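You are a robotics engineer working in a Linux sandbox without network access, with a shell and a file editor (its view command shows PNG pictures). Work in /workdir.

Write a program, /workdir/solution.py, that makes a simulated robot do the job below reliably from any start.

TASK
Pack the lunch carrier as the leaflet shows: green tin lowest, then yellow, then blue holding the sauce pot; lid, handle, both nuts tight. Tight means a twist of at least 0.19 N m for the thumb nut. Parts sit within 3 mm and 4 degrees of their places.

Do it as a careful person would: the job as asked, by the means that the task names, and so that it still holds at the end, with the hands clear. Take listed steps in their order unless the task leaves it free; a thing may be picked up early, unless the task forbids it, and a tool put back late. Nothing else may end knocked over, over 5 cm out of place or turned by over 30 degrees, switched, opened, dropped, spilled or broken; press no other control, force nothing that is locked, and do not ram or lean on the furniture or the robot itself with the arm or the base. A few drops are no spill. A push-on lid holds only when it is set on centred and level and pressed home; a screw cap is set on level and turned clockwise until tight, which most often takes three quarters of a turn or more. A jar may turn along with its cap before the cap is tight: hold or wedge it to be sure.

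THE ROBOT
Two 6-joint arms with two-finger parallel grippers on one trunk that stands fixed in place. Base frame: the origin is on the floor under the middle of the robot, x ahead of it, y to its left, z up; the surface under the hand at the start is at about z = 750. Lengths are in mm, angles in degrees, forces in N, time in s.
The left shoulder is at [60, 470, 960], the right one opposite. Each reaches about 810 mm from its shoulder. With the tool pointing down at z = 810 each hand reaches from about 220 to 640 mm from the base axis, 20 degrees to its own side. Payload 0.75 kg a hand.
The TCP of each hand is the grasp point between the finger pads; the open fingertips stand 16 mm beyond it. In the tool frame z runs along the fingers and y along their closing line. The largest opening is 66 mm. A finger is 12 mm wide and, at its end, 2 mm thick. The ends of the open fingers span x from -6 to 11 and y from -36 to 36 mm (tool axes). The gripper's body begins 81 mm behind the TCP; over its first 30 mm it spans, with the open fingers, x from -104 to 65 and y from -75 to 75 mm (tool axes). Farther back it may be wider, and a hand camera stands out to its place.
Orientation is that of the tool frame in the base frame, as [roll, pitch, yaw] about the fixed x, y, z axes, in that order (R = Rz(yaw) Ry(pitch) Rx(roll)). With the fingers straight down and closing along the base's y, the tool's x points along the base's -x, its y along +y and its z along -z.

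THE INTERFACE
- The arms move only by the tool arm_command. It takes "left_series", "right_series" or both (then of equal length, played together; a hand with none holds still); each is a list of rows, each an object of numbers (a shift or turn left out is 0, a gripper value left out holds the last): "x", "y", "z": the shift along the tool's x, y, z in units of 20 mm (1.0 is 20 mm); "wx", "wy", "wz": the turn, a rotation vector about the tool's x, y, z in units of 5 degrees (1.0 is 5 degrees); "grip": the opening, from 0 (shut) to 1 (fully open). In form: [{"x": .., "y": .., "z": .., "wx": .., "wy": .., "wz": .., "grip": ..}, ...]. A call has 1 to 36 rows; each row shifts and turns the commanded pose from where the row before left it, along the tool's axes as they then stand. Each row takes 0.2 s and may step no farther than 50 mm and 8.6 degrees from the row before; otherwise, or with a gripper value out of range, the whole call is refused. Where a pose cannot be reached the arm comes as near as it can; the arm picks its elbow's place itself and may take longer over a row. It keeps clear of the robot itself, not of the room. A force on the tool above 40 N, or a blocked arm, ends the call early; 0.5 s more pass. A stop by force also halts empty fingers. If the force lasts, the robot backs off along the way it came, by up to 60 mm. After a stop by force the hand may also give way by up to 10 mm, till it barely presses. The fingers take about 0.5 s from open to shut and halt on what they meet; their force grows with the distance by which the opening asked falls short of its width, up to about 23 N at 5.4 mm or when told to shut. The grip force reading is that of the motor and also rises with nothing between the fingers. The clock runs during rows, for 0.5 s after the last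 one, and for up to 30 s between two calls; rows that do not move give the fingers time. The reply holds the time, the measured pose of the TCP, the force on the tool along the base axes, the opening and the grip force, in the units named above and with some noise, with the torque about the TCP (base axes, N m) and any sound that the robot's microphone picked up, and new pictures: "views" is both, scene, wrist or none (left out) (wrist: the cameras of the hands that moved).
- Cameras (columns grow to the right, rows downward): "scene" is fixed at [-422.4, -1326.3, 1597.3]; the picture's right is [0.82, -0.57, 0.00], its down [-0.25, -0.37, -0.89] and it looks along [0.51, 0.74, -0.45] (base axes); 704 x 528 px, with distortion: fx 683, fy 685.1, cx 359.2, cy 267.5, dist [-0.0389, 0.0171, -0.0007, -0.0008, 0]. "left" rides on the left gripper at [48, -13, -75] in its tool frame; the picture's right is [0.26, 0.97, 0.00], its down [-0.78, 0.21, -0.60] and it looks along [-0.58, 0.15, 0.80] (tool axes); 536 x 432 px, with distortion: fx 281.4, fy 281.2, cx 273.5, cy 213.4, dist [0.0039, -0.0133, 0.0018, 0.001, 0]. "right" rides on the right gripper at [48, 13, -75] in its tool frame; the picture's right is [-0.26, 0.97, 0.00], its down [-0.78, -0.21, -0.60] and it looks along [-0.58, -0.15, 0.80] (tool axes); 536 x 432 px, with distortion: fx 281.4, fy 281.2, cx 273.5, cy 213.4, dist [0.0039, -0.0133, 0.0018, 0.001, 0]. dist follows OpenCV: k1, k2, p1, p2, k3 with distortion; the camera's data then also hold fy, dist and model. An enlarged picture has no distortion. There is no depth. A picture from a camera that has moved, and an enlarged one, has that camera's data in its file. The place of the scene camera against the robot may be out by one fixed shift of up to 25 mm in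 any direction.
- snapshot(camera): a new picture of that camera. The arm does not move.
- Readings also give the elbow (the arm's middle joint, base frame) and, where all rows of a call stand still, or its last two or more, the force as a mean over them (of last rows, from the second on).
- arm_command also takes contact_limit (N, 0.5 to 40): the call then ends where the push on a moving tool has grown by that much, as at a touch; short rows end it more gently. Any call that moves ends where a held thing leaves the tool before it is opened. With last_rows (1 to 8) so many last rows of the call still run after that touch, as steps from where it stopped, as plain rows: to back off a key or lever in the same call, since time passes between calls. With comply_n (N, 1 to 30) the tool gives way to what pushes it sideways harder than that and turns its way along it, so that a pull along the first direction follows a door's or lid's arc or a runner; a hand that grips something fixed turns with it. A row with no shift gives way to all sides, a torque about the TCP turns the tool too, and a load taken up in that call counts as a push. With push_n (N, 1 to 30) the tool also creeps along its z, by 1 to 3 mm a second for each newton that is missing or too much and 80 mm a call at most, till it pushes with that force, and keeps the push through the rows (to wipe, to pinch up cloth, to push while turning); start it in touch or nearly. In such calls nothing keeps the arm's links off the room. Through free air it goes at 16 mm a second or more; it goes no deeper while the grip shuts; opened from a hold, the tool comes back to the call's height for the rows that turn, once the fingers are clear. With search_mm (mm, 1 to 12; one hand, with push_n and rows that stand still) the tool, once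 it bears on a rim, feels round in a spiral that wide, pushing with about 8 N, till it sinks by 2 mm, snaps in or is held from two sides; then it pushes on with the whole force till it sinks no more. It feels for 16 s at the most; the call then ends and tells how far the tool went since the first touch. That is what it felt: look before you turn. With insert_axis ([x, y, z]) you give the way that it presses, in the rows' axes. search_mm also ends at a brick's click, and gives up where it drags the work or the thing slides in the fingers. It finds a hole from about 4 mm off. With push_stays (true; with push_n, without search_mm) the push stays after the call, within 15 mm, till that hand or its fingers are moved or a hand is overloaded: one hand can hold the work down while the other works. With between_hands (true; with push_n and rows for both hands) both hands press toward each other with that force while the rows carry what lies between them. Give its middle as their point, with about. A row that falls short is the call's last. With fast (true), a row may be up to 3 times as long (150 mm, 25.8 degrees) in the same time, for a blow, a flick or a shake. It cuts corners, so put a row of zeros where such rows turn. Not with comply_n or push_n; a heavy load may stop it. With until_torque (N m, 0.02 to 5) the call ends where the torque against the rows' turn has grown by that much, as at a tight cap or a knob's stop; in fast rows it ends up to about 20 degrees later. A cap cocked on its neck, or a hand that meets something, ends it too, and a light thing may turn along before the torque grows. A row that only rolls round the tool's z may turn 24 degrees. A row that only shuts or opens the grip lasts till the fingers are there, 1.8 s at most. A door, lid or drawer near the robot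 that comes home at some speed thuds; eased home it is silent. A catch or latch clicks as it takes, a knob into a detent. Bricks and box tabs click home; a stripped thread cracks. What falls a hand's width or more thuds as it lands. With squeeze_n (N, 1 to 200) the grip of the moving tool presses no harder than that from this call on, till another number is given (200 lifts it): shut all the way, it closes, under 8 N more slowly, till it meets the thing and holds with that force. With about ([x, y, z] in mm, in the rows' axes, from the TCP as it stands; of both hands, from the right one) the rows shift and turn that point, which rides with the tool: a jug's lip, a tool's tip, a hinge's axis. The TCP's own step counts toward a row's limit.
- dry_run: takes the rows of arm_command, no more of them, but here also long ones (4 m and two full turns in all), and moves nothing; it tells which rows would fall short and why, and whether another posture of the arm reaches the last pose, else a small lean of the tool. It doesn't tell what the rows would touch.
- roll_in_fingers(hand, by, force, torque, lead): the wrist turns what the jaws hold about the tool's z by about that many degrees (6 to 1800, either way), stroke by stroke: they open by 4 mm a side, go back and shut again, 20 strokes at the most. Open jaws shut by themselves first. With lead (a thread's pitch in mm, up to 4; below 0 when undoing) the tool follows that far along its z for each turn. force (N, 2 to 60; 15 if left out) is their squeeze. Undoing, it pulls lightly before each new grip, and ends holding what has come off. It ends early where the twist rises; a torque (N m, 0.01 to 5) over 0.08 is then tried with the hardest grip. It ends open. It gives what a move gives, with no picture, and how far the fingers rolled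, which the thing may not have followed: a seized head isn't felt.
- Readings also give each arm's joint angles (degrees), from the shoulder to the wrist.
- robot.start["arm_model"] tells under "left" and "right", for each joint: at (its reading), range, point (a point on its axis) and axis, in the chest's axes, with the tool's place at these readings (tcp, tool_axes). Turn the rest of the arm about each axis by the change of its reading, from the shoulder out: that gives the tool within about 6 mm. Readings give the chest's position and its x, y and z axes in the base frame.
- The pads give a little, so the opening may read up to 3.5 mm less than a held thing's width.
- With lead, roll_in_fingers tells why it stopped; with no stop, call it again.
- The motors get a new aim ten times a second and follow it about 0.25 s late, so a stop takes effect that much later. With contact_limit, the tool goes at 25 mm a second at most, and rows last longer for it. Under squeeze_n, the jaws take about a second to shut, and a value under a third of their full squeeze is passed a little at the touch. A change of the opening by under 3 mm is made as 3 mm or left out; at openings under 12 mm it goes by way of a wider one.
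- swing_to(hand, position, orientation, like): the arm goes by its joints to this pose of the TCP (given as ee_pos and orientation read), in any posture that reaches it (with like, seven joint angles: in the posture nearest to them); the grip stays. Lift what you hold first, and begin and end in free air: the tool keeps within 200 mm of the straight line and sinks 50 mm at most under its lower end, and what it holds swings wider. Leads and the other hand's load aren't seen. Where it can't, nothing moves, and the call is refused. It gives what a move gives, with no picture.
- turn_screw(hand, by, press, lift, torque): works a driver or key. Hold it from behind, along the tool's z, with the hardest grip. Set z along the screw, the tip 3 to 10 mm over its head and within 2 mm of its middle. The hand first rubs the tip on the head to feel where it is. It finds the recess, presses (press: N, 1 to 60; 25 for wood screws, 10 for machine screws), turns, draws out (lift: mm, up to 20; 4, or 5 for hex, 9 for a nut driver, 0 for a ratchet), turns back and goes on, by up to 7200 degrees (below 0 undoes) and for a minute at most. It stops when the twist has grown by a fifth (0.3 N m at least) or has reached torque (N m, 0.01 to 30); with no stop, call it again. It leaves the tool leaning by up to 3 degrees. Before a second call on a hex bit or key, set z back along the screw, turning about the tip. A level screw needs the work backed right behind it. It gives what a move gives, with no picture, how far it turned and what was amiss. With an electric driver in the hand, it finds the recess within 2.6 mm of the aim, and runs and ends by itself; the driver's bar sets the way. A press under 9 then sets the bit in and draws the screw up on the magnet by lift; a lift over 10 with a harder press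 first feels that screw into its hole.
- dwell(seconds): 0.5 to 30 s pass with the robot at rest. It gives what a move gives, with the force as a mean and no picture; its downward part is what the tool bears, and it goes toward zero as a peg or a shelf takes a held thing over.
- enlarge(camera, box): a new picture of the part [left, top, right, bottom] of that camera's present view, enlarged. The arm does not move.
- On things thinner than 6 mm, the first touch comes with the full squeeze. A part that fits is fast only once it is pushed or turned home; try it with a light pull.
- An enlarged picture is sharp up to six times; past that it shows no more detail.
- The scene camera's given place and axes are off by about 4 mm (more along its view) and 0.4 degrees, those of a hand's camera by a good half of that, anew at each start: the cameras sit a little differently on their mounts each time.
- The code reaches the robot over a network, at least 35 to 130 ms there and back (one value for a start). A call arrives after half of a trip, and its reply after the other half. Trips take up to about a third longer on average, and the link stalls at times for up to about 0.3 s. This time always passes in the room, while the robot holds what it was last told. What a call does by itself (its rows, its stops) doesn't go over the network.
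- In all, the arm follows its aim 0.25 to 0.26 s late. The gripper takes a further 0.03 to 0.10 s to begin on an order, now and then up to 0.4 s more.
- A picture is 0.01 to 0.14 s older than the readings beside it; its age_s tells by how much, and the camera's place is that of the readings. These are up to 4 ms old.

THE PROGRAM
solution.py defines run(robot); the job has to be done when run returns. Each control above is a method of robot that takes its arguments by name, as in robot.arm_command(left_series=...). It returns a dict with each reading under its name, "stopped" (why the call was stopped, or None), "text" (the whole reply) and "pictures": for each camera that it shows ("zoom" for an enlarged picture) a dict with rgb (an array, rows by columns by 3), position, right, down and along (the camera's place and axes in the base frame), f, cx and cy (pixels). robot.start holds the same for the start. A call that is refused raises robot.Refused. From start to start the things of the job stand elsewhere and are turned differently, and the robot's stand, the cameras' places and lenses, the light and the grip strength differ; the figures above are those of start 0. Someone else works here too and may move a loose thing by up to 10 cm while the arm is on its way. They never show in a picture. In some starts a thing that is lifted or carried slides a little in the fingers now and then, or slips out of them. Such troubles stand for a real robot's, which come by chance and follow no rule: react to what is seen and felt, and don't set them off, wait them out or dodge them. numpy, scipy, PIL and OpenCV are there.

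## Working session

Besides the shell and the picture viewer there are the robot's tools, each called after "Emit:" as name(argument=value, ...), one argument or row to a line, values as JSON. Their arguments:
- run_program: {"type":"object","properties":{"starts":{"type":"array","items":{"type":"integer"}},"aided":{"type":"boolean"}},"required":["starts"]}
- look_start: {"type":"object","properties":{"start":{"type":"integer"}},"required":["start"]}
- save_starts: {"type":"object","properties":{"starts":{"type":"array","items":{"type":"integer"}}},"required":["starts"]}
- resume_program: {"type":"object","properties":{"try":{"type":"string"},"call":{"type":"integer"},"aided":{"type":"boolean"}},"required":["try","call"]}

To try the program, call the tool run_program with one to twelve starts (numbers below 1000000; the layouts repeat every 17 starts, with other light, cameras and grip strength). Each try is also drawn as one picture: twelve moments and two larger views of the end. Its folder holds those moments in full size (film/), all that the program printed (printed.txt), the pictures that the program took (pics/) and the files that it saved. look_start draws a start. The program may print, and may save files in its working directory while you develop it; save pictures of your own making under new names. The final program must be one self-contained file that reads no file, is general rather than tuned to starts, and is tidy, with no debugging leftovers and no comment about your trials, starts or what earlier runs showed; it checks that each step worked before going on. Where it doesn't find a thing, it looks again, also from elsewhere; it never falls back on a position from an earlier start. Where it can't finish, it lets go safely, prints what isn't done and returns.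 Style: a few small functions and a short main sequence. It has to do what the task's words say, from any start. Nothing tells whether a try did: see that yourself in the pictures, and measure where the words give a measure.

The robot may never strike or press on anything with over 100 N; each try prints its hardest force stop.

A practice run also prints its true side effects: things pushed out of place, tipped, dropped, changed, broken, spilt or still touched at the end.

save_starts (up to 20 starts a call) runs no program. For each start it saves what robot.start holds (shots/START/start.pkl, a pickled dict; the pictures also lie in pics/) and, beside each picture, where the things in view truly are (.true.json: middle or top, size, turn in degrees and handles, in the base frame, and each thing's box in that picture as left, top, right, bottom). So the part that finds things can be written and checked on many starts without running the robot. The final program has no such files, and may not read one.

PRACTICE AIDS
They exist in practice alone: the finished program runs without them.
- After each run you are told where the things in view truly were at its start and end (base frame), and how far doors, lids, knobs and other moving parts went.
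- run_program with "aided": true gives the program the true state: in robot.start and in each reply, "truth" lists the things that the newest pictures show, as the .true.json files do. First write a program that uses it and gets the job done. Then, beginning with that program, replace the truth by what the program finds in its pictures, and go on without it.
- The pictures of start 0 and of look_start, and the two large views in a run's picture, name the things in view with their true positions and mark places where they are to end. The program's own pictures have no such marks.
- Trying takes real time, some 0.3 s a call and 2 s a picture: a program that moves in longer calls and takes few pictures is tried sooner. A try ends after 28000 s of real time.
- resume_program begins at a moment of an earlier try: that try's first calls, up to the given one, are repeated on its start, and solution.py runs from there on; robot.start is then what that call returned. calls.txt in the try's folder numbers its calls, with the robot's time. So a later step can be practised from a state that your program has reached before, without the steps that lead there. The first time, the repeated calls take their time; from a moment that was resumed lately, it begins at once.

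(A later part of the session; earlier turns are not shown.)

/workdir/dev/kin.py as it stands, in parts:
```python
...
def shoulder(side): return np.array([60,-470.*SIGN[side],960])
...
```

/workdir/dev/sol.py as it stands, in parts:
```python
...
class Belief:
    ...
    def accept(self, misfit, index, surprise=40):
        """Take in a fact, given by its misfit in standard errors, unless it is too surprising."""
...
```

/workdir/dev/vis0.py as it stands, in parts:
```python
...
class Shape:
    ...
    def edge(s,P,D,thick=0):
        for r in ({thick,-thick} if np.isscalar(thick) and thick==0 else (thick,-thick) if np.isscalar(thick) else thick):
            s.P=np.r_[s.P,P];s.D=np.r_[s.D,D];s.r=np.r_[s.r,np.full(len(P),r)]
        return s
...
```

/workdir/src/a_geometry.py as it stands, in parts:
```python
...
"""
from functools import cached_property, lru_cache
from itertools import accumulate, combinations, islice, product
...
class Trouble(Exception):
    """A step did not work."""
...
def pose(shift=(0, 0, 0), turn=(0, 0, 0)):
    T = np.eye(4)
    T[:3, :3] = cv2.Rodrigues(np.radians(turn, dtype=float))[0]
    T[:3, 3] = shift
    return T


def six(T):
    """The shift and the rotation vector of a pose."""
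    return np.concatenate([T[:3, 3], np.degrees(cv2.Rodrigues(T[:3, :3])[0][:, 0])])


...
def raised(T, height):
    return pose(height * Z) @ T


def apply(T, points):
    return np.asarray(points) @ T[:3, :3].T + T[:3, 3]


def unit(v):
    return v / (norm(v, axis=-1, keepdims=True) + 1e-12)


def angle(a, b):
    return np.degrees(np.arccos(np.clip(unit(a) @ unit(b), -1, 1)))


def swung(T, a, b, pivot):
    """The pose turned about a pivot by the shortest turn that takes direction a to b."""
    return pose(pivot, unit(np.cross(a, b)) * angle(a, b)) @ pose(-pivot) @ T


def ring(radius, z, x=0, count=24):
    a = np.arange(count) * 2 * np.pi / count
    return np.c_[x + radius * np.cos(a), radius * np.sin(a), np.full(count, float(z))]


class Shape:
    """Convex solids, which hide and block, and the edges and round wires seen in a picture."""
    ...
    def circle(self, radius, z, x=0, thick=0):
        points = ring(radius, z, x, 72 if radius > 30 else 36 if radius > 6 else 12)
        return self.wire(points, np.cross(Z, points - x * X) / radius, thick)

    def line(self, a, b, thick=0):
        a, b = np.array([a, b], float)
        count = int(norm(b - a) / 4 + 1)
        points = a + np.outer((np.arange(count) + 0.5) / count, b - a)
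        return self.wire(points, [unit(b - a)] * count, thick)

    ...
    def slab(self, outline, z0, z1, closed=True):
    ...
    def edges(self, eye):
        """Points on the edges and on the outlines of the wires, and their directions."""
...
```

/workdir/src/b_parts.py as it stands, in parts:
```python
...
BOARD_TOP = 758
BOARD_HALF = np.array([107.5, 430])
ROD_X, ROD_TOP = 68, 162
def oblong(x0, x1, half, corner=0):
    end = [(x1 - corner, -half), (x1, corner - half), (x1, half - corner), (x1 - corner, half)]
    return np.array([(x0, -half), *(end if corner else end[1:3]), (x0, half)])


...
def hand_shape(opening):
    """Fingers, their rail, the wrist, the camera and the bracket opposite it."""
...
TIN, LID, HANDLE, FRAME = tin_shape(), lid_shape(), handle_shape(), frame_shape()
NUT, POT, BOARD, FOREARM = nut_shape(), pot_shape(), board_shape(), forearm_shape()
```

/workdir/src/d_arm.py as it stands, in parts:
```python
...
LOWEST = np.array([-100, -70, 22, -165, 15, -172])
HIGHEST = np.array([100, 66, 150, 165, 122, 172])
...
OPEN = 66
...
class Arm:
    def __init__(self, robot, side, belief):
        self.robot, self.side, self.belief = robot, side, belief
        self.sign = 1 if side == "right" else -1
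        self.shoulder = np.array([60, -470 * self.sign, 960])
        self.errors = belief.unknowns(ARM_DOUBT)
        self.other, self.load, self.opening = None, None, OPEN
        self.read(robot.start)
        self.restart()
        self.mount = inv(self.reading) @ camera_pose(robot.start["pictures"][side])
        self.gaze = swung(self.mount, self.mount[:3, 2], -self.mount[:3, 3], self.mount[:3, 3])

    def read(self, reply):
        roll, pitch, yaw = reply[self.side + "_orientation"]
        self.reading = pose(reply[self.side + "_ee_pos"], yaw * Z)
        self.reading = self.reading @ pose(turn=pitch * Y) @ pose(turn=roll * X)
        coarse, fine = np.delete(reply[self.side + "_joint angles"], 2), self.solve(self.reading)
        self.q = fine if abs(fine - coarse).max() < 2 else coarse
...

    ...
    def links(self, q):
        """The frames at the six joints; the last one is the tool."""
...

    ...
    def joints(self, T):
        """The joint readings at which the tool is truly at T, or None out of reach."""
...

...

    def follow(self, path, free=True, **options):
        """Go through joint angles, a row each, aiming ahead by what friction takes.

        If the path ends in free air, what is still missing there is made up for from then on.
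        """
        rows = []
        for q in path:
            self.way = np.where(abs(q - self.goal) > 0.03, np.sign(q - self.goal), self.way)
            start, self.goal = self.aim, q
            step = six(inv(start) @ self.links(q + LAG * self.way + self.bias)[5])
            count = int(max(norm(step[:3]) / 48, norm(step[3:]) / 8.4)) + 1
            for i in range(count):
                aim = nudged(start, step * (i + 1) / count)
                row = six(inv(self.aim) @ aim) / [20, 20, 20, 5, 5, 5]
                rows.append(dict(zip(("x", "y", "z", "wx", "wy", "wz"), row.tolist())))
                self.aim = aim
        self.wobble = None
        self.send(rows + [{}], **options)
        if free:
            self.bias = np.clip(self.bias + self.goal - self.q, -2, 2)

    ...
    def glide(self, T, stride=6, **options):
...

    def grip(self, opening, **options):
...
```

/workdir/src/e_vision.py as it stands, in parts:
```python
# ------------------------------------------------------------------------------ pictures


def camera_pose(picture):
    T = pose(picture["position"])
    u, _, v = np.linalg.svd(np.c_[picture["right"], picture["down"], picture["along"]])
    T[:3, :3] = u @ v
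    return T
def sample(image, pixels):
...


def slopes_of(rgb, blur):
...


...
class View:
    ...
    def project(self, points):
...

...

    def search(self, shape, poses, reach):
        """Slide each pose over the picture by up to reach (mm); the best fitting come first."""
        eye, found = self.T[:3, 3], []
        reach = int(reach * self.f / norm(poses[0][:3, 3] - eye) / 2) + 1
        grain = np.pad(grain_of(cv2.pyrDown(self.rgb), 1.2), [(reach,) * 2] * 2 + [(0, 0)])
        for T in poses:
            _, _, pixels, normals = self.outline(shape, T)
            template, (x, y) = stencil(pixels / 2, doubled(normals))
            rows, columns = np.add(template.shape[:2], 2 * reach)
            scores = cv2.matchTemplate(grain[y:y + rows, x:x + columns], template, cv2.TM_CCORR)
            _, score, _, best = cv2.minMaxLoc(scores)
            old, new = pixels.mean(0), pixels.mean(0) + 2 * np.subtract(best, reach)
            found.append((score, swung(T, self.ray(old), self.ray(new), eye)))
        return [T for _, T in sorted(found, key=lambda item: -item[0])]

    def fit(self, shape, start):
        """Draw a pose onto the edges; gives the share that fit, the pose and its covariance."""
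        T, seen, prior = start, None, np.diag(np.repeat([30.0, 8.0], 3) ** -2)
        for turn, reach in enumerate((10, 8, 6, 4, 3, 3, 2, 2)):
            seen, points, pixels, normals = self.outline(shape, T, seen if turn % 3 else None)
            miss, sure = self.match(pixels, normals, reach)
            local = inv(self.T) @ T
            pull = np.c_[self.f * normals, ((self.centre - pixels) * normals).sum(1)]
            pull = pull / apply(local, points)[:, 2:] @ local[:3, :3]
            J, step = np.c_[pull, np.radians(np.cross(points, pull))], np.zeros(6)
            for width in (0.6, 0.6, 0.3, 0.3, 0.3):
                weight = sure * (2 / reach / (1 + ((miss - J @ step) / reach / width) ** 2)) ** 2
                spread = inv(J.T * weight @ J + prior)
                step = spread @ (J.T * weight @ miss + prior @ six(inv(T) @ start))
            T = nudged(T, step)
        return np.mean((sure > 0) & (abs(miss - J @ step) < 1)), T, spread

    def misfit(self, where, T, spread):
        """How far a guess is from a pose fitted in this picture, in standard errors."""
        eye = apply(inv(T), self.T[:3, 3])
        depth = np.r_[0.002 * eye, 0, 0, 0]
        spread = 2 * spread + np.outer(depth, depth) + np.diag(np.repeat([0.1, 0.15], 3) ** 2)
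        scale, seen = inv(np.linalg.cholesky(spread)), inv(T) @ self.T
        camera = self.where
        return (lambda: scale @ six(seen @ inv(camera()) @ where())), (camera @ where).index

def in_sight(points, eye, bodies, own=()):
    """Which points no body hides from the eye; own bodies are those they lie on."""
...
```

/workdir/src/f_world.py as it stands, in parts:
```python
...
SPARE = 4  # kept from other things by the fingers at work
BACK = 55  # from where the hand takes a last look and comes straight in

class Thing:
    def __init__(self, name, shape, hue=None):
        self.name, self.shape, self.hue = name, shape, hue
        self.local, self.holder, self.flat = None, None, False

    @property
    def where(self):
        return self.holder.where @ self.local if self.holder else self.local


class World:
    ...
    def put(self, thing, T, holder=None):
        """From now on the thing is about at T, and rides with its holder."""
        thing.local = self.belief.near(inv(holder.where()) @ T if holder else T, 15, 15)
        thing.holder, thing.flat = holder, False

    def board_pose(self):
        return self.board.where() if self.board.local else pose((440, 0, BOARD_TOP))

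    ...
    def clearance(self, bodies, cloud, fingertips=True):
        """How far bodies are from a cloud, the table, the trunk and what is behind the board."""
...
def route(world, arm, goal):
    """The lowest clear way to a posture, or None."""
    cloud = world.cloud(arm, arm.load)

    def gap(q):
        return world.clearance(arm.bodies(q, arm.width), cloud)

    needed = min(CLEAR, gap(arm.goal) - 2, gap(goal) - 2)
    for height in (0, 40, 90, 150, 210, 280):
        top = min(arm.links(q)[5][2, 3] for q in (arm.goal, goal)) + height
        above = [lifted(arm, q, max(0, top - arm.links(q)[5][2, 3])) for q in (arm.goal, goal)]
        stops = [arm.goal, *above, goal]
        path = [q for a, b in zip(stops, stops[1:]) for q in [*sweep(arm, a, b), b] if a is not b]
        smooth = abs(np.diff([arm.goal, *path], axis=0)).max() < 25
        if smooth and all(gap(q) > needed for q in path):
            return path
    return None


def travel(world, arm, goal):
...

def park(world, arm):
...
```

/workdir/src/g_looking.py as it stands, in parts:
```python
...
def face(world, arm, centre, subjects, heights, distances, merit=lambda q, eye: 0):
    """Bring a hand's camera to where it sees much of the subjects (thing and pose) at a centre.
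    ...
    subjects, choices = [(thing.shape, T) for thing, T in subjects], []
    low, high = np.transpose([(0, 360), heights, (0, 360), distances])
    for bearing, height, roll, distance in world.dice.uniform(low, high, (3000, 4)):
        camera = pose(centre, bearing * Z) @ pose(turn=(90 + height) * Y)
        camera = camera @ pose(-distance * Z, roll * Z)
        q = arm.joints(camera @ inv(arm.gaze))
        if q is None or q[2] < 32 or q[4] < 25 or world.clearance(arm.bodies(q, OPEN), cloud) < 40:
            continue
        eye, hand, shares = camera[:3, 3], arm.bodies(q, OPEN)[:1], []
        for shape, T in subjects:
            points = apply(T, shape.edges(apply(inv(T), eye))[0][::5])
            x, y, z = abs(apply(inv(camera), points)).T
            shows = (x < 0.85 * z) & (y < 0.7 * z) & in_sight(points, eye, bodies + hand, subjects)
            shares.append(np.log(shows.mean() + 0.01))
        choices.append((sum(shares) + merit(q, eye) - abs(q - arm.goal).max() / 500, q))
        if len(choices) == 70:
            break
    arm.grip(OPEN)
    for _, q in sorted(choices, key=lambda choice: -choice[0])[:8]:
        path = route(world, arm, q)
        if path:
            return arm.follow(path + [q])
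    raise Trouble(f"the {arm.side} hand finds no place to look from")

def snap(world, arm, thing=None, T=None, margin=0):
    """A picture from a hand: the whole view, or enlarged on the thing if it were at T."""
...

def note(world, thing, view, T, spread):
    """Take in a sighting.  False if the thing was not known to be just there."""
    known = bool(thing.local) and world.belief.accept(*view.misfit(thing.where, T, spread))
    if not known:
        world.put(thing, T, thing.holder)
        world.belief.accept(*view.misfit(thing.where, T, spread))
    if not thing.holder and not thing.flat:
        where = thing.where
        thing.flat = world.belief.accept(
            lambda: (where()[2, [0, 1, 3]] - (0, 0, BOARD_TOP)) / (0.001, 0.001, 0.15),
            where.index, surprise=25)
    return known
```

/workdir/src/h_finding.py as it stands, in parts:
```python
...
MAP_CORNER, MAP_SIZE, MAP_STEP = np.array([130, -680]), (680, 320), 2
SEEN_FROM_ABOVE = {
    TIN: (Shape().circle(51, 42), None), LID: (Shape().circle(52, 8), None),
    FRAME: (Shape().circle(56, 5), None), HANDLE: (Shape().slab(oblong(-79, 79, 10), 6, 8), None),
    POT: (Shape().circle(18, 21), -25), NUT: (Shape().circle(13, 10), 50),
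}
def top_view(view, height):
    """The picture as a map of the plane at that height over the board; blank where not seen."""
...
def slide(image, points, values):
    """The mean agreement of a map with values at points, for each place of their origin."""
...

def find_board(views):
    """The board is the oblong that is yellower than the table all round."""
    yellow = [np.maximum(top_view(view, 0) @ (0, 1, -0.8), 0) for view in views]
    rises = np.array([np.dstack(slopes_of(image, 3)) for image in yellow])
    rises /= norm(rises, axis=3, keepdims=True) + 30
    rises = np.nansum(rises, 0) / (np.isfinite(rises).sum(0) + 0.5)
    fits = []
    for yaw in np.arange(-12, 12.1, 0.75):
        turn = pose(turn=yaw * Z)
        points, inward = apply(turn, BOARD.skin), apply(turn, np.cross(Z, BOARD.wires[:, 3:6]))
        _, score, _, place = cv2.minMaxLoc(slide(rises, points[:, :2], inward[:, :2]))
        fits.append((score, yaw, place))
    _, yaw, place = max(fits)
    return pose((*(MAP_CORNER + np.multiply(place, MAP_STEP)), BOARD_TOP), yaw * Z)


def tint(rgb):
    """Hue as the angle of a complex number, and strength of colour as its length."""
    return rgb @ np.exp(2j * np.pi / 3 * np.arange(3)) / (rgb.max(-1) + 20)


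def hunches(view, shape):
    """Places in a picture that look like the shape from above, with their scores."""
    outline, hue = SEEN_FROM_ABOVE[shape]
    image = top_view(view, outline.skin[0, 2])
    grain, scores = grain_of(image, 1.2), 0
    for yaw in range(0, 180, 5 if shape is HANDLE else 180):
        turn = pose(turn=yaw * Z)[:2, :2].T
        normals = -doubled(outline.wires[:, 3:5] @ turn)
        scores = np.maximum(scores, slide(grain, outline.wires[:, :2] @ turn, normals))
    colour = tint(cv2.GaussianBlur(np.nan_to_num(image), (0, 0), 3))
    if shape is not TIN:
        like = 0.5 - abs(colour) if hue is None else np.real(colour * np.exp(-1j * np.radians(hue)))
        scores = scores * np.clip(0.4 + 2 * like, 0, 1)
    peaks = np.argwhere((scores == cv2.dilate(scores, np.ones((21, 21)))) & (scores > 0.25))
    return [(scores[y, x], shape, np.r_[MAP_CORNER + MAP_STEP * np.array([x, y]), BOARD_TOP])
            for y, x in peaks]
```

View /workdir/tmp/m.png

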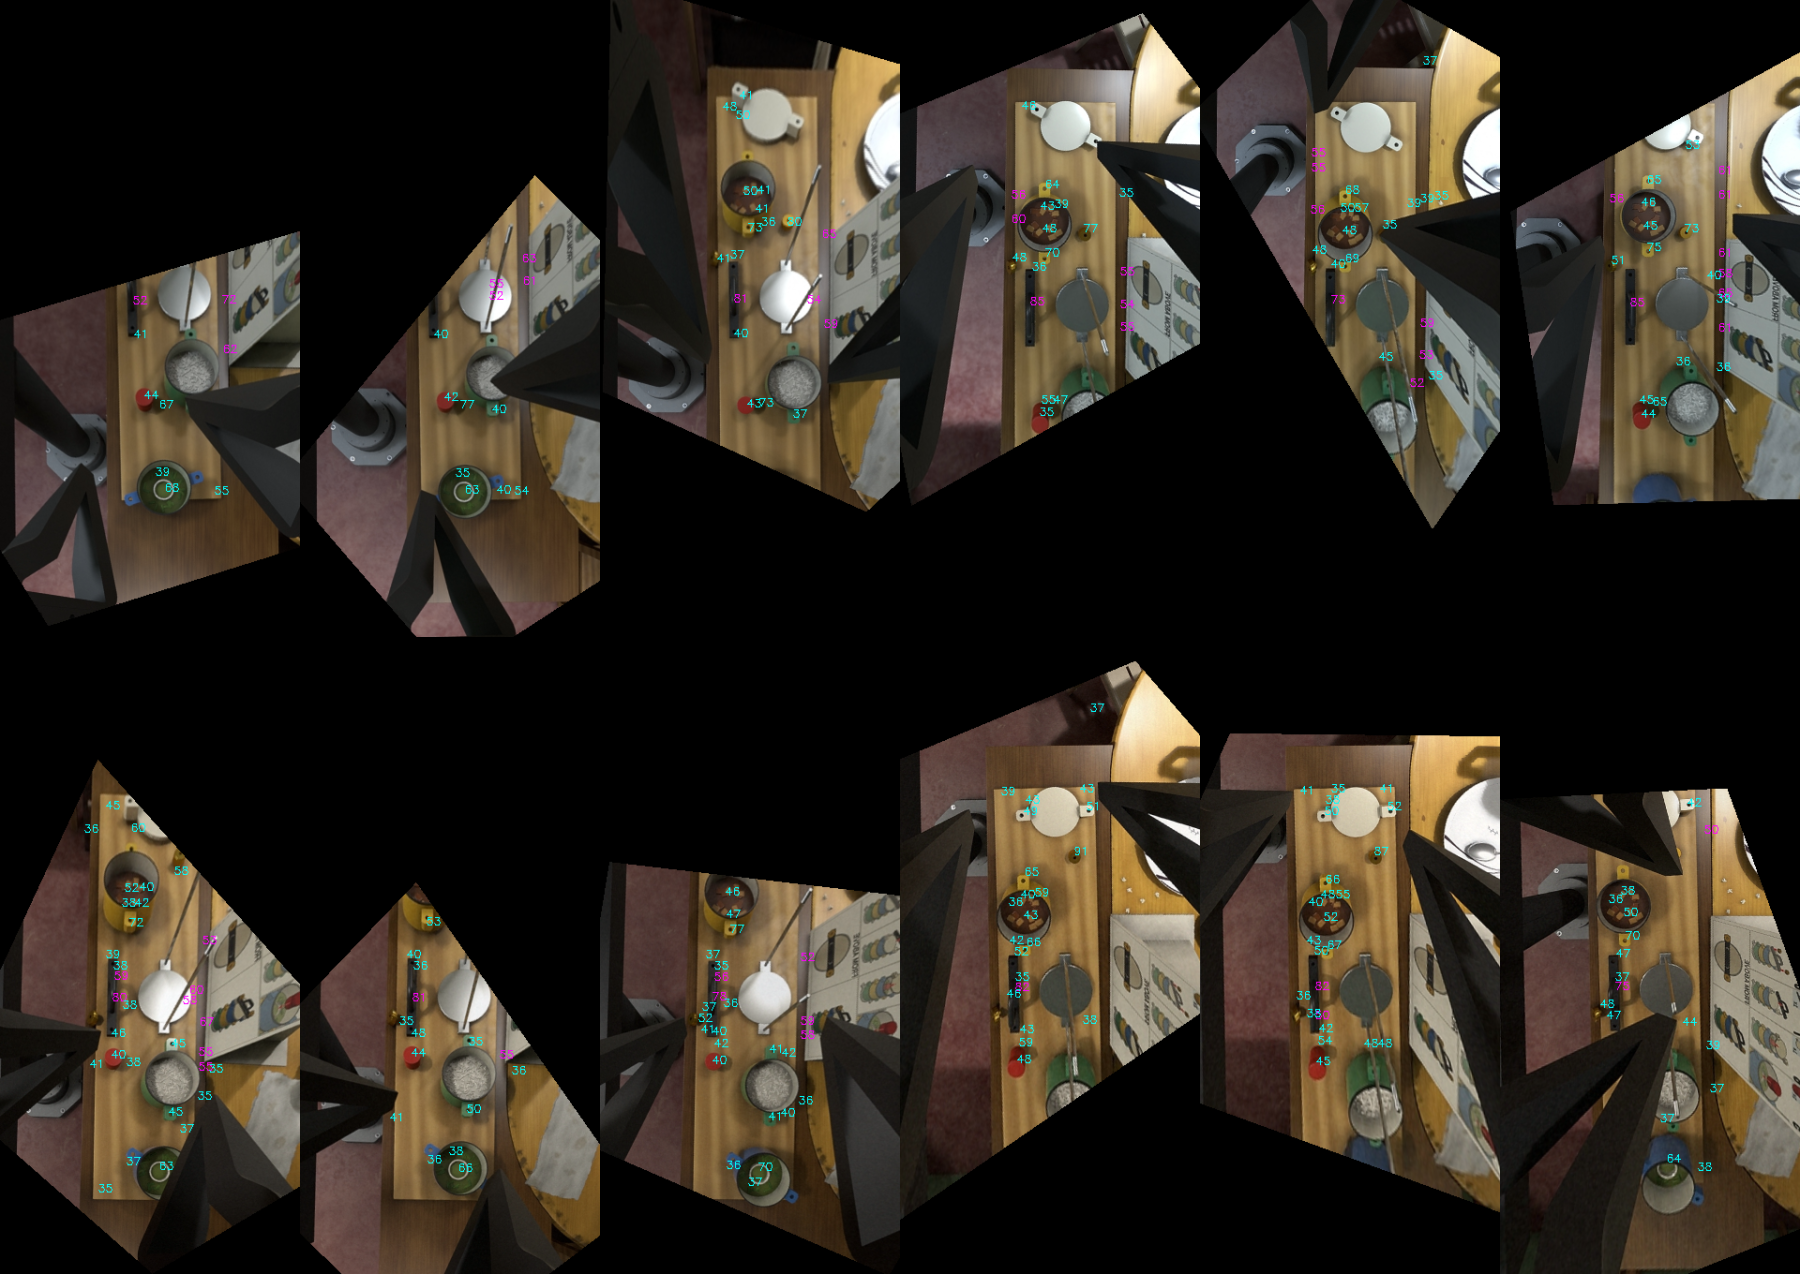

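```bash
cd /workdir; python - <<'E'
s=open('src/h_finding.py').read()
a=s.index('def find_board');b=s.index('def tint')
s=s[:a]+'''def yellow_oblong(images):
    """The pose at which the board's outline best borders on less yellow surroundings."""
    rises = np.array([np.dstack(slopes_of(image, 3)) for image in images])
    rises /= norm(rises, axis=3, keepdims=True) + 30
    rises = np.nansum(rises, 0) / (np.isfinite(rises).sum(0) + 0.5)
    fits = []
    for yaw in np.arange(-15, 15.1, 0.75):
        turn = pose(turn=yaw * Z)
        points, inward = apply(turn, BOARD.skin), apply(turn, np.cross(Z, BOARD.wires[:, 3:6]))
        _, score, _, place = cv2.minMaxLoc(slide(rises, points[:, :2], inward[:, :2]))
        fits.append((score, yaw, place))
    _, yaw, place = max(fits)
    return pose((*(MAP_CORNER + np.multiply(place, MAP_STEP)), BOARD_TOP), yaw * Z)


def find_board(views):
    """A second pass leaves out what is much duller than the board, such as the table's edge."""
    images = [np.maximum(top_view(view, 0) @ (0, 1, -0.8), 0) for view in views]
    x, y = ((yellow_oblong(images)[:2, 3] - MAP_CORNER) / MAP_STEP).astype(int)
    middles = [np.r_[0, i[max(y - 150, 0):y + 150, max(x - 40, 0):x + 40].flat] for i in images]
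    return yellow_oblong([np.maximum(i, 0.65 * np.nanmedian(m)) for i, m in zip(images, middles)])


'''+s[b:]
s=s.replace('''HANDLE: (Shape().slab(oblong(-79, 79, 10), 6, 8), None),
''','''
    HANDLE: (Shape().slab(oblong(-79, 79, 10), 6, 8).circle(4, 8, 68).circle(4, 8, -68), None),
''').replace("None), \n","None),\n")
s+='''def attitudes(shape, place):
    """The ways in which a thing may lie at a place."""
    if shape not in (NUT, POT):
        return [pose(place, yaw * Z) for yaw in range(0, 180, 4)]
    turns = [0 * X, 180 * X, *np.vstack([ring(tilt, 0, count=12) for tilt in (22, 45, 90)])]
    return [pose(place + shape.middle, turn) @ pose(-shape.middle) for turn in turns]


def hue_fits(view, thing, T):
    """Whether the thing's paint has its colour: on the lugs and wall of a tin, else all over."""
    if thing.hue is None:
        return True
    points = np.r_[ring(9, 14), ring(13, 9)] if thing.shape is NUT else ring(12, 23)
    if thing.shape is TIN:
        points = np.r_[ring(7.5, 35, ROD_X), ring(7.5, 35, -ROD_X), ring(52, 15), ring(52, 30)]
    points = apply(T, points)
    colours = tint(sample(view.rgb, view.project(points)[None])[0].astype(float))
    colour = colours[view.shows(points, [(thing.shape, T)])].sum()
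    return abs(np.angle(colour * np.exp(-1j * np.radians(thing.hue)), deg=True)) < 30


def identify(world, arm, wanted, place):
    """Look closely at a place for one of the wanted things, all of one shape."""
    shape = wanted[0].shape
    view = snap(world, arm, wanted[0], pose(place), 20)
    fit = view.find(shape, attitudes(shape, place), 16, 5)
    if fit and abs(apply(fit.T, shape.skin)[:, 2].min() - BOARD_TOP) < 10 + 20 / (1 + arm.sights):
        for thing in wanted:
            if hue_fits(view, thing, fit.T):
                return note(world, arm, thing, view, fit)
    return False


def scan(world, arm, centre, shapes):
    """Look down on a part of the table for missing things of these shapes."""
    face(world, arm, centre, [(world.board, world.board_pose())], (65, 90), (370, 430))
    view = snap(world, arm)
    check_some(world, arm, 1)
    for shape in shapes:
        view.bodies, tries = world.bodies(), 0
        for score, place in hunches(view, shape) if world.missing(shape) else []:
            beside = abs(apply(inv(world.board_pose()), place)[:2]) - BOARD_HALF
            near = norm(place - centre) < 330 and (beside.max() < 70 or not world.board.local)
            likely = score > (0.3 if shape in (NUT, POT) else 0.45) + 0.03 * tries
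            shows = view.shows(place + ring(shape.size / 2, 8)).mean() > 0.8
            if world.missing(shape) and near and likely and shows and tries < 3:
                identify(world, arm, world.missing(shape), place)
                tries += 1
    return view


def search(world, around=None):
    """Scan the board, from ever new places, until all things are found."""
    first = 0 if around is None else apply(inv(world.board_pose()), around)[1]
    for along in [first, *sorted((-330, -120, 120, 330), key=lambda y: abs(y - first))] * 3:
        if not world.missing():
            return
        centre = apply(world.board_pose(), (0, along, 0))
        arm = min(world.arms, key=lambda a: norm(a.shoulder - centre))
        park(world, arm.other)
        scan(world, arm, centre, SEEN_FROM_ABOVE)
    if world.missing():
        raise Trouble("cannot find: " + ", ".join(thing.name for thing in world.missing()))


def check_some(world, arm, count):
    """Look at some of the large known things in view, to learn how the camera truly stands."""
    camera = arm.where() @ arm.gaze
    ranked = []
    for thing in world.things:
        if thing.local and thing.shape.size > 50:
            subject = thing.shape, thing.where()
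            share = share_in_view(camera, subject, world.bodies(thing))
            ranked.append((share - norm(camera[:3, 3] - subject[1][:3, 3]) / 1500, thing))
    for rank, thing in sorted(ranked, key=lambda item: -item[0])[:count]:
        if rank > 0.45:
            look(world, arm, thing, 12 + 40 / (1 + arm.sights / 3))


def calibrate(world, arm):
    """Look at the things from postures as unlike as can be."""
    large = [thing for thing in world.things if thing.shape in (TIN, LID, FRAME)]
    near = sorted(large, key=lambda thing: norm(thing.where()[:3, 3] - arm.shoulder))[:3]
    visited = [arm.goal]
    for thing in near + near[1::-1]:
        T = thing.where()
        face(world, arm, apply(T, thing.shape.middle), [(thing, T)], (30, 85), (200, 330),
             lambda q, _: min(norm((q - p) / [60, 60, 80, 60, 50, 120]) for p in visited))
        visited.append(arm.goal)
        check_some(world, arm, 2)
    park(world, arm)


def survey(world):
    """Find the board and all things, and learn the errors of both arms."""
    views = []
    for arm in world.arms:
        park(world, arm)
    for arm in world.arms:
        for y in (340, 110):
            centre = apply(world.board_pose(), (0, -y * arm.sign, 0))
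            views.append(scan(world, arm, centre, (TIN, FRAME, LID)))
        park(world, arm)
    world.put(world.board, find_board(views))
    search(world)
    for arm in world.arms:
        park(world, arm.other)
        calibrate(world, arm)
    world.put(world.board, find_board(views))


'''
s=s.replace('''    return [(scores[y, x], shape, np.r_[MAP_CORNER + MAP_STEP * np.array([x, y]), BOARD_TOP])
            for y, x in peaks]
''','''    return [(scores[y, x], np.r_[MAP_CORNER + MAP_STEP * np.array([x, y]), BOARD_TOP])
            for y, x in sorted(peaks, key=lambda peak: -scores[tuple(peak)])]
''').replace("from above, with their scores","from above, the likeliest first")
open('src/h_finding.py','w').write(s)

s=open('src/e_vision.py').read()
s=s.replace('''    def search(self, shape, poses, reach):
        """Slide each pose over the picture by up to reach (mm); the best fitting come first."""
''','''    def search(self, shape, poses, reach):
        """Slide each pose over the picture by up to reach (mm); the best fitting come first."""
''')
s=s.replace('''        """Draw a pose onto the edges; gives the share that fit, the pose and its covariance."""''','''        """Draw a pose onto the edges in the picture."""''')
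s=s.replace('''        return np.mean((sure > 0) & (abs(miss - J @ step) < 1)), T, spread

    def misfit(self, where, T, spread):
        """How far a guess is from a pose fitted in this picture, in standard errors."""
        eye = apply(inv(T), self.T[:3, 3])
        depth = np.r_[0.002 * eye, 0, 0, 0]
        spread = 2 * spread + np.outer(depth, depth) + np.diag(np.repeat([0.1, 0.15], 3) ** 2)
        scale, seen = inv(np.linalg.cholesky(spread)), inv(T) @ self.T
        camera = self.where
''','''        return Fit(T, spread, np.mean((sure > 0) & (abs(miss - J @ step) < 1)), len(miss))

    def find(self, shape, poses, reach, tries):
        """The best fit near any of the poses, if it is a good one."""
        try:
            fits = [self.fit(shape, T) for T in self.search(shape, poses, reach)[:tries]]
        except Trouble:
            return None
        best = max(fits, key=lambda fit: (fit.share - GOOD_FIT) * fit.count)
        return best if best.share > GOOD_FIT else None

    def misfit(self, where, fit):
        """How far a guess is from a fit in this picture, in standard errors."""
        depth = np.r_[0.002 * apply(inv(fit.T), self.T[:3, 3]), 0, 0, 0]
        spread = 2 * fit.spread + np.outer(depth, depth) + np.diag(np.repeat([0.1, 0.15], 3) ** 2)
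        scale, seen, camera = inv(np.linalg.cholesky(spread)), inv(fit.T) @ self.T, self.where
''')
s=s.replace('''pictures


def camera_pose''','''pictures

GOOD_FIT = 0.52  # share of a shape's edges that must be found in a picture
Fit = namedtuple("Fit", "T spread share count")


def camera_pose''')
s+='''def share_in_view(camera, subject, bodies, own=()):
    """How much of the edges of a subject (shape and pose) a hand's camera would see."""
    (shape, T), eye = subject, camera[:3, 3]
    points = apply(T, shape.edges(apply(inv(T), eye))[0][::5])
    x, y, z = apply(inv(camera), points).T
    return np.mean((abs(x) < 0.85 * z) & (abs(y) < 0.7 * z) & in_sight(points, eye, bodies, own))


'''
open('src/e_vision.py','w').write(s)

s=open('src/a_geometry.py').read()
s=s.replace("from functools","from collections import namedtuple\nfrom functools")
open('src/a_geometry.py','w').write(s)

s=open('src/g_looking.py').read()
a=s.index("        eye, hand, shares");b=s.index("        if len(choices)")
s=s[:a]+'''        others = bodies + arm.bodies(q, OPEN)[:1]
        shows = sum(np.log(share_in_view(camera, s, others, subjects) + 0.01) for s in subjects)
        choices.append((shows + merit(q, camera[:3, 3]) - abs(q - arm.goal).max() / 500, q))
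'''+s[b:]
s=s[:s.index("def note")]+'''def note(world, arm, thing, view, fit):
    """Take in a sighting, as of a thing that has moved if it does not agree with those before."""
    if not (thing.local and world.belief.accept(*view.misfit(thing.where, fit))):
        world.put(thing, fit.T, thing.holder)
        world.belief.accept(*view.misfit(thing.where, fit))
    if not thing.holder and not thing.flat:
        where = thing.where
        thing.flat = world.belief.accept(
            lambda: (where()[2, [0, 1, 3]] - (0, 0, BOARD_TOP)) / (0.001, 0.001, 0.15),
            where.index, surprise=25)
    thing.sights += 1
    arm.sights += 1
    return True


def look(world, arm, thing, reach=12):
    """Look for a thing within some mm of where it should be; tells whether it was seen."""
    view, shape = snap(world, arm, thing, thing.where(), reach), thing.shape
    turns = [0 * Z, *(degrees * axis for degrees in (-5, 5) for axis in (X, Y, Z))]
    poses = [thing.where() @ pose(shape.middle, turn) @ pose(-shape.middle) for turn in turns]
    fit = view.find(shape, poses, reach, 2)
    return bool(fit) and note(world, arm, thing, view, fit)


def measure(world, arm, things):
    """Look at things anew from two sides at least, until their sightings agree."""
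    centre, sides = apply(things[0].where(), things[0].shape.middle), []
    for thing in things:
        world.put(thing, thing.where(), thing.holder)

    def apart(_, eye):
        side = unit((eye - centre) * (1, 1, 0))
        return 2.5 * min([0.85] + [norm(np.cross(side, other)) for other in sides[-2:]])

    for _ in range(5):
        subjects = [(thing, thing.where()) for thing in things]
        face(world, arm, centre - 20 * Z, subjects, (15, 55), (240, 360), apart)
        sides.append(unit(((arm.where() @ arm.gaze)[:3, 3] - centre) * (1, 1, 0)))
        if all([look(world, arm, t) for t in things]) and all(t.sights > 1 for t in things):
            return
        arm.other.check_load()
    raise Lost(min(things, key=lambda thing: thing.sights))


'''
open('src/g_looking.py','w').write(s)

s=open('src/f_world.py').read()
s=s.replace("self.local, self.holder, self.flat = None, None, False","self.local, self.holder, self.flat, self.sights = None, None, False, 0")
s=s.replace("thing.holder, thing.flat = holder, False\n",'''thing.holder, thing.flat, thing.sights = holder, False, 0

    def missing(self, shape=None):
        return [t for t in self.things if not t.local and shape in (None, t.shape)]
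''')
s=s.replace("    for height in (0, 40, 90, 150, 210, 280):\n        top = min(arm.links(q)[5][2, 3] for q in (arm.goal, goal)) + height\n","    for height in (220, 280, 340) if world.missing() else (0, 90, 130, 170, 220, 280, 340):\n        top = BOARD_TOP + height\n")
s=s.replace("class Thing:",'''class Lost(Trouble):
    """A thing is not where it should be."""

    def __init__(self, thing):
        super().__init__(f"lost the {thing.name}")
        self.thing = thing


class Thing:''')
open('src/f_world.py','w').write(s)

s=open('src/d_arm.py').read()
s=s.replace("self.other, self.load, self.opening = None, None, OPEN","self.other, self.load, self.opening, self.sights = None, None, OPEN, 0")
s=s.rstrip()+'''

    def check_load(self):
        if self.load and not 0.5 < self.width / GRIP_WIDTH[self.load.shape] < 3:
            raise Lost(self.load)


'''
open('src/d_arm.py','w').write(s)
s=open('src/b_parts.py').read()
s=s.rstrip()+'''
GRIP_WIDTH = {TIN: 2.8, LID: 21.5, HANDLE: 11.5, FRAME: 5.5, NUT: 26, POT: 36}
HOLE_FOOT = {TIN: 25.4, LID: 6, HANDLE: 0.5, NUT: 0}  # height at which a rod enters the part


'''
open('src/b_parts.py','w').write(s)
E
cat > src/i_planning.py <<'E'
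# ------------------------------------------------------------------------------ planning

ROD_REACH = 556  # from a shoulder, with the hand upright over the end of a rod
LIFT = 30
Move = namedtuple("Move", "arm grasp goal")


@lru_cache(None)
def grasps(shape):
    """Tool poses in a thing's own frame, the most upright ones first."""
    if shape is TIN:
        bearings = [b for b in range(0, 360, 15) if 40 < b % 180 < 140]
        holds = [(apply(pose(turn=b * Z), (51, 0, 35)), b + 90) for b in bearings]
    elif shape is FRAME:
        holds = [((x, 0, 125), yaw) for x in (ROD_X, -ROD_X) for yaw in (90, 70, 110)]
    elif shape is LID:
        holds = [((66, 0, 14.5), 0), ((-66, 0, 14.5), 0)]
    elif shape is HANDLE:
        holds = [((0, 0, 36), 0)]
    else:
        holds = [((0, 0, 12.5 if shape is NUT else 20), yaw) for yaw in range(0, 180, 15)]
    pad = pose((0 if shape is NUT else 2.5, 0, 8), 180 * X)
    return [pose(point, (yaw + flip) * Z) @ pose(turn=lean * Y) @ inv(pad)
            for lean in (0, 15, -15, 30, -30, 44, -44) for point, yaw in holds for flip in (0, 180)]


def opening_for(shape):
    return GRIP_WIDTH[shape] + (14 if shape in (NUT, POT) else 20)


def ease(world, arm, shape, tool, height, cloud):
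    """The room (mm) left to a hand that comes down from a height to a pose and lets go there."""
    poses = [*(raised(tool, h) for h in np.linspace(height, 0, 2 + int(height / 50))),
             tool @ pose(-BACK * Z)]
    hand, room = hand_shape(round(opening_for(shape))), 12
    for T in poses:
        q = arm.joints(T)
        if q is None or room < SPARE:
            return 0
        bodies = [(hand, T), (FOREARM, arm.links(q)[2])]
        room = min(room, world.clearance(bodies, cloud, False), *(q - LOWEST), *(HIGHEST - q))
    return room


def holds(world, thing, T, height=LIFT, among=None):
    """The ways (worth, arm, grasp) to hold a thing that is at T, the best first."""
    cloud, found = world.cloud(thing, *world.arms), []
    among = among or [(0, arm, grasp) for arm in world.arms for grasp in grasps(thing.shape)]
    for worth, arm, grasp in among:
        room = ease(world, arm, thing.shape, T @ grasp, height, cloud)
        if room >= SPARE:
            found.append((worth - 40 / room - angle(grasp[:3, 2], -Z) / 15, arm, grasp))
    return sorted(found, key=lambda hold: -hold[0])


def standing(thing):
    """The pose by which to take a thing.  Set down a little askew, a round one rights itself."""
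    T = thing.where()
    if thing.shape not in (NUT, POT):
        return T
    pivot, up = apply(T, thing.shape.middle), T[:3, 2]
    return pose(pivot, unit(np.cross(up, Z)) * min(angle(up, Z), 15)) @ pose(-pivot) @ T


def best_move(world, thing, takes, goals, height=LIFT):
    """The best of the ways to take a thing that also serves to put it at one of the goals."""
    moves = [(worth, Move(arm, grasp, goal)) for goal in goals if takes
             for worth, arm, grasp in holds(world, thing, goal, height, takes)[:1]]
    return max(moves, key=lambda move: move[0])[1] if moves else None


def footprint(shape, poses):
    """The centres and radii of circles that cover the shape at each of the poses."""
    along = np.array([0, -66, -44, -22, 22, 44, 66] if shape.size > 50 else [0])
    radii = np.where(along == 0, max(shape.skin[:, 1].max(), 15), 15)
    return poses[..., None, :2, 3] + along[:, None] * poses[..., None, :2, 0], radii


def overlap(shape, poses, other, T):
    """At which poses a shape would be too near another for the fingers."""
    (a, radii), (b, other_radii) = footprint(shape, poses), footprint(other, T)
    gaps = norm(a[..., None, :] - b, axis=-1) - radii[:, None] - other_radii
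    return gaps.min((-1, -2)) < 18


def spots(world, thing):
    """Poses for a thing all over the board, and how many other things are in the way of each."""
    yaws = range(0, 360, 15 if thing.shape.size > 50 else 45)
    grid = product(range(-90, 91, 10), range(-400, 401, 16), yaws)
    poses = np.array([pose((x, y, 0), yaw * Z) for x, y, yaw in grid])
    centres, radii = footprint(thing.shape, poses)
    inside = abs(centres) + np.clip(radii[:, None], 0, 42) * 0.8 + 8 < BOARD_HALF - (0, 15)
    poses = world.board_pose() @ poses[inside.all((1, 2))]
    others = world.bodies(thing, *world.arms, *world.stacked())
    return poses, sum(overlap(thing.shape, poses, *other) for other in others)


def in_the_way(world, thing, T):
    loose = [t for t in world.things if t is not thing and not t.holder]
    return [t for t in loose if overlap(thing.shape, T, t.shape, t.where())]


def reach(arm, poses):
    return norm(poses[..., :2, 3] - arm.shoulder[:2], axis=-1)


def detour(thing, poses):
    """A cost for how far a thing has to be carried and turned."""
    T = thing.where()
    turn = 1 - poses[:, :3, 0] @ T[:3, 0]
    return norm(poses[:, :3, 3] - T[:3, 3], axis=1) / 400 + turn / 2


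def cheapest(poses, costs):
    """Poses by rising cost, leaving out those very like one given before."""
    costs = np.array(costs, float)
    while costs.min() < 100:
        T = poses[costs.argmin()]
        yield T
        costs[norm(apply(T, 60 * X) - poses[:, :3] @ (60, 0, 0, 1), axis=1) < 22] += 0.5
        costs[(poses == T).all((1, 2))] = np.inf


def rods_in_reach(world, poses):
    ends = [poses @ pose(x * X) for x in (ROD_X, -ROD_X)]
    return np.min([[reach(arm, T) for T in ends] for arm in world.arms], 0).max(0) < ROD_REACH


E
cat > src/j_handling.py <<'E'
# ------------------------------------------------------------------------------ handling


def go_to(world, arm, T):
    q = arm.joints(T)
    if q is None:
        raise Trouble(f"out of the {arm.side} arm's reach")
    travel(world, arm, q)
    arm.check_load()


def settle(arm, T, points, within, way=Z):
    """Come to a pose, always by the same run-up, until points of the tool are that near across."""
    start = pose(15 * way) @ T
    path = [arm.joints(start), *arm.line(start, T, 3.1)]
    for attempt in range(10):
        arm.follow(arm.line(arm.tool(arm.goal), start, 16) + path, learn=0.6 if attempt else 1)
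        miss = apply(arm.where(), points) - apply(T, points)
        if norm(np.cross(miss, way), axis=1).max() < within and abs(miss @ way).max() < 1.5:
            return
        within *= 1.07
    raise Trouble(f"the {arm.side} hand does not get to its place")


def pick(world, thing, move):
    """Take a last look at a thing, grip it and lift it."""
    arm, planned = move.arm, standing(thing) @ move.grasp
    park(world, arm.other)
    arm.grip(OPEN)
    go_to(world, arm, planned @ pose(-BACK * Z))
    if not look(world, arm, thing):
        raise Lost(thing)
    tool = standing(thing) @ move.grasp
    if norm(six(inv(planned) @ tool)) > 8:
        raise Trouble(f"the {thing.name} has moved")
    arm.grip(opening_for(thing.shape))
    arm.glide(tool @ pose(-25 * Z), 8)
    settle(arm, tool, [10 * Z], 1.2, -tool[:3, 2])
    arm.grip(0)
    arm.load = thing
    world.put(thing, thing.where(), arm)
    arm.check_load()
    arm.glide(raised(tool, LIFT))
    arm.check_load()


def let_go(world, arm, holder=None):
    thing, arm.load = arm.load, None
    world.put(thing, thing.where(), holder)
    arm.grip(opening_for(thing.shape))
    arm.glide(arm.tool(arm.goal) @ pose(-0.8 * BACK * Z), 8)


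def set_down(world, arm, tool):
    """Bring the tool to a pose at which its load stands on the board, and let go."""
    thing = arm.load
    go_to(world, arm, raised(tool, LIFT))
    arm.glide(raised(tool, 12))
    arm.glide(raised(tool, -1), 3, learn=0)
    arm.check_load()
    let_go(world, arm)
    T = thing.where()
    if angle(T[:3, 2], Z) < 30:
        world.put(thing, raised(swung(T, T[:3, 2], Z, T[:3, 3]), BOARD_TOP - T[2, 3]))
    arm.grip(OPEN)
    if not look(world, arm, thing):
        raise Lost(thing)


def shift(world, thing, cost, suits=lambda T: True, patience=40):
    """Take a step toward having a thing at the cheapest spot on the board that suits.

    That is to move it there, or first to move away what lies there.  False if neither can be done.
    """
    takes = holds(world, thing, standing(thing))
    poses, crowd = spots(world, thing)
    for T in islice(cheapest(poses, cost(poses, crowd) + detour(thing, poses)), patience):
        blockers = in_the_way(world, thing, T)
        with world.imagining(blockers):
            move = best_move(world, thing, takes, [T])
            if not (move and suits(T)):
                continue
        if not blockers:
            pick(world, thing, move)
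            set_down(world, move.arm, T @ move.grasp)
            return True
        if shift(world, blockers[0],
                 lambda others, n: 100 * (n + overlap(blockers[0].shape, others, thing.shape, T))):
            return True
    return False


E
python - <<'E'
s=open('/workdir/src/f_world.py').read()
s=s.replace('''    def board_pose(self):''','''    def stacked(self):
        return [thing for thing in self.parts if thing.holder is self.frame]

    @contextmanager
    def imagining(self, gone):
        """Plan for a while as if some things were not there."""
        things, self.things = self.things, [t for t in self.things if t not in gone]
        yield
        self.things = things

    def board_pose(self):''')
open('/workdir/src/f_world.py','w').write(s)
s=open('/workdir/src/a_geometry.py').read()
s=s.replace("from functools","from contextlib import contextmanager\nfrom functools")
open('/workdir/src/a_geometry.py','w').write(s)
s=open('/workdir/src/d_arm.py').read()
s=s.replace("def follow(self, path, free=True,","def follow(self, path, learn=1,").replace('''        if free:
            self.bias = np.clip(self.bias + self.goal - self.q, -2, 2)''','''        self.bias = np.clip(self.bias + learn * (self.goal - self.q), -2, 2)''').replace("If the path ends in free air, what is still missing there is made up for from then on.","A share (learn) of what is still missing at the end is made up for from then on.")
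open('/workdir/src/d_arm.py','w').write(s)
E
```

```text
(no output)
```

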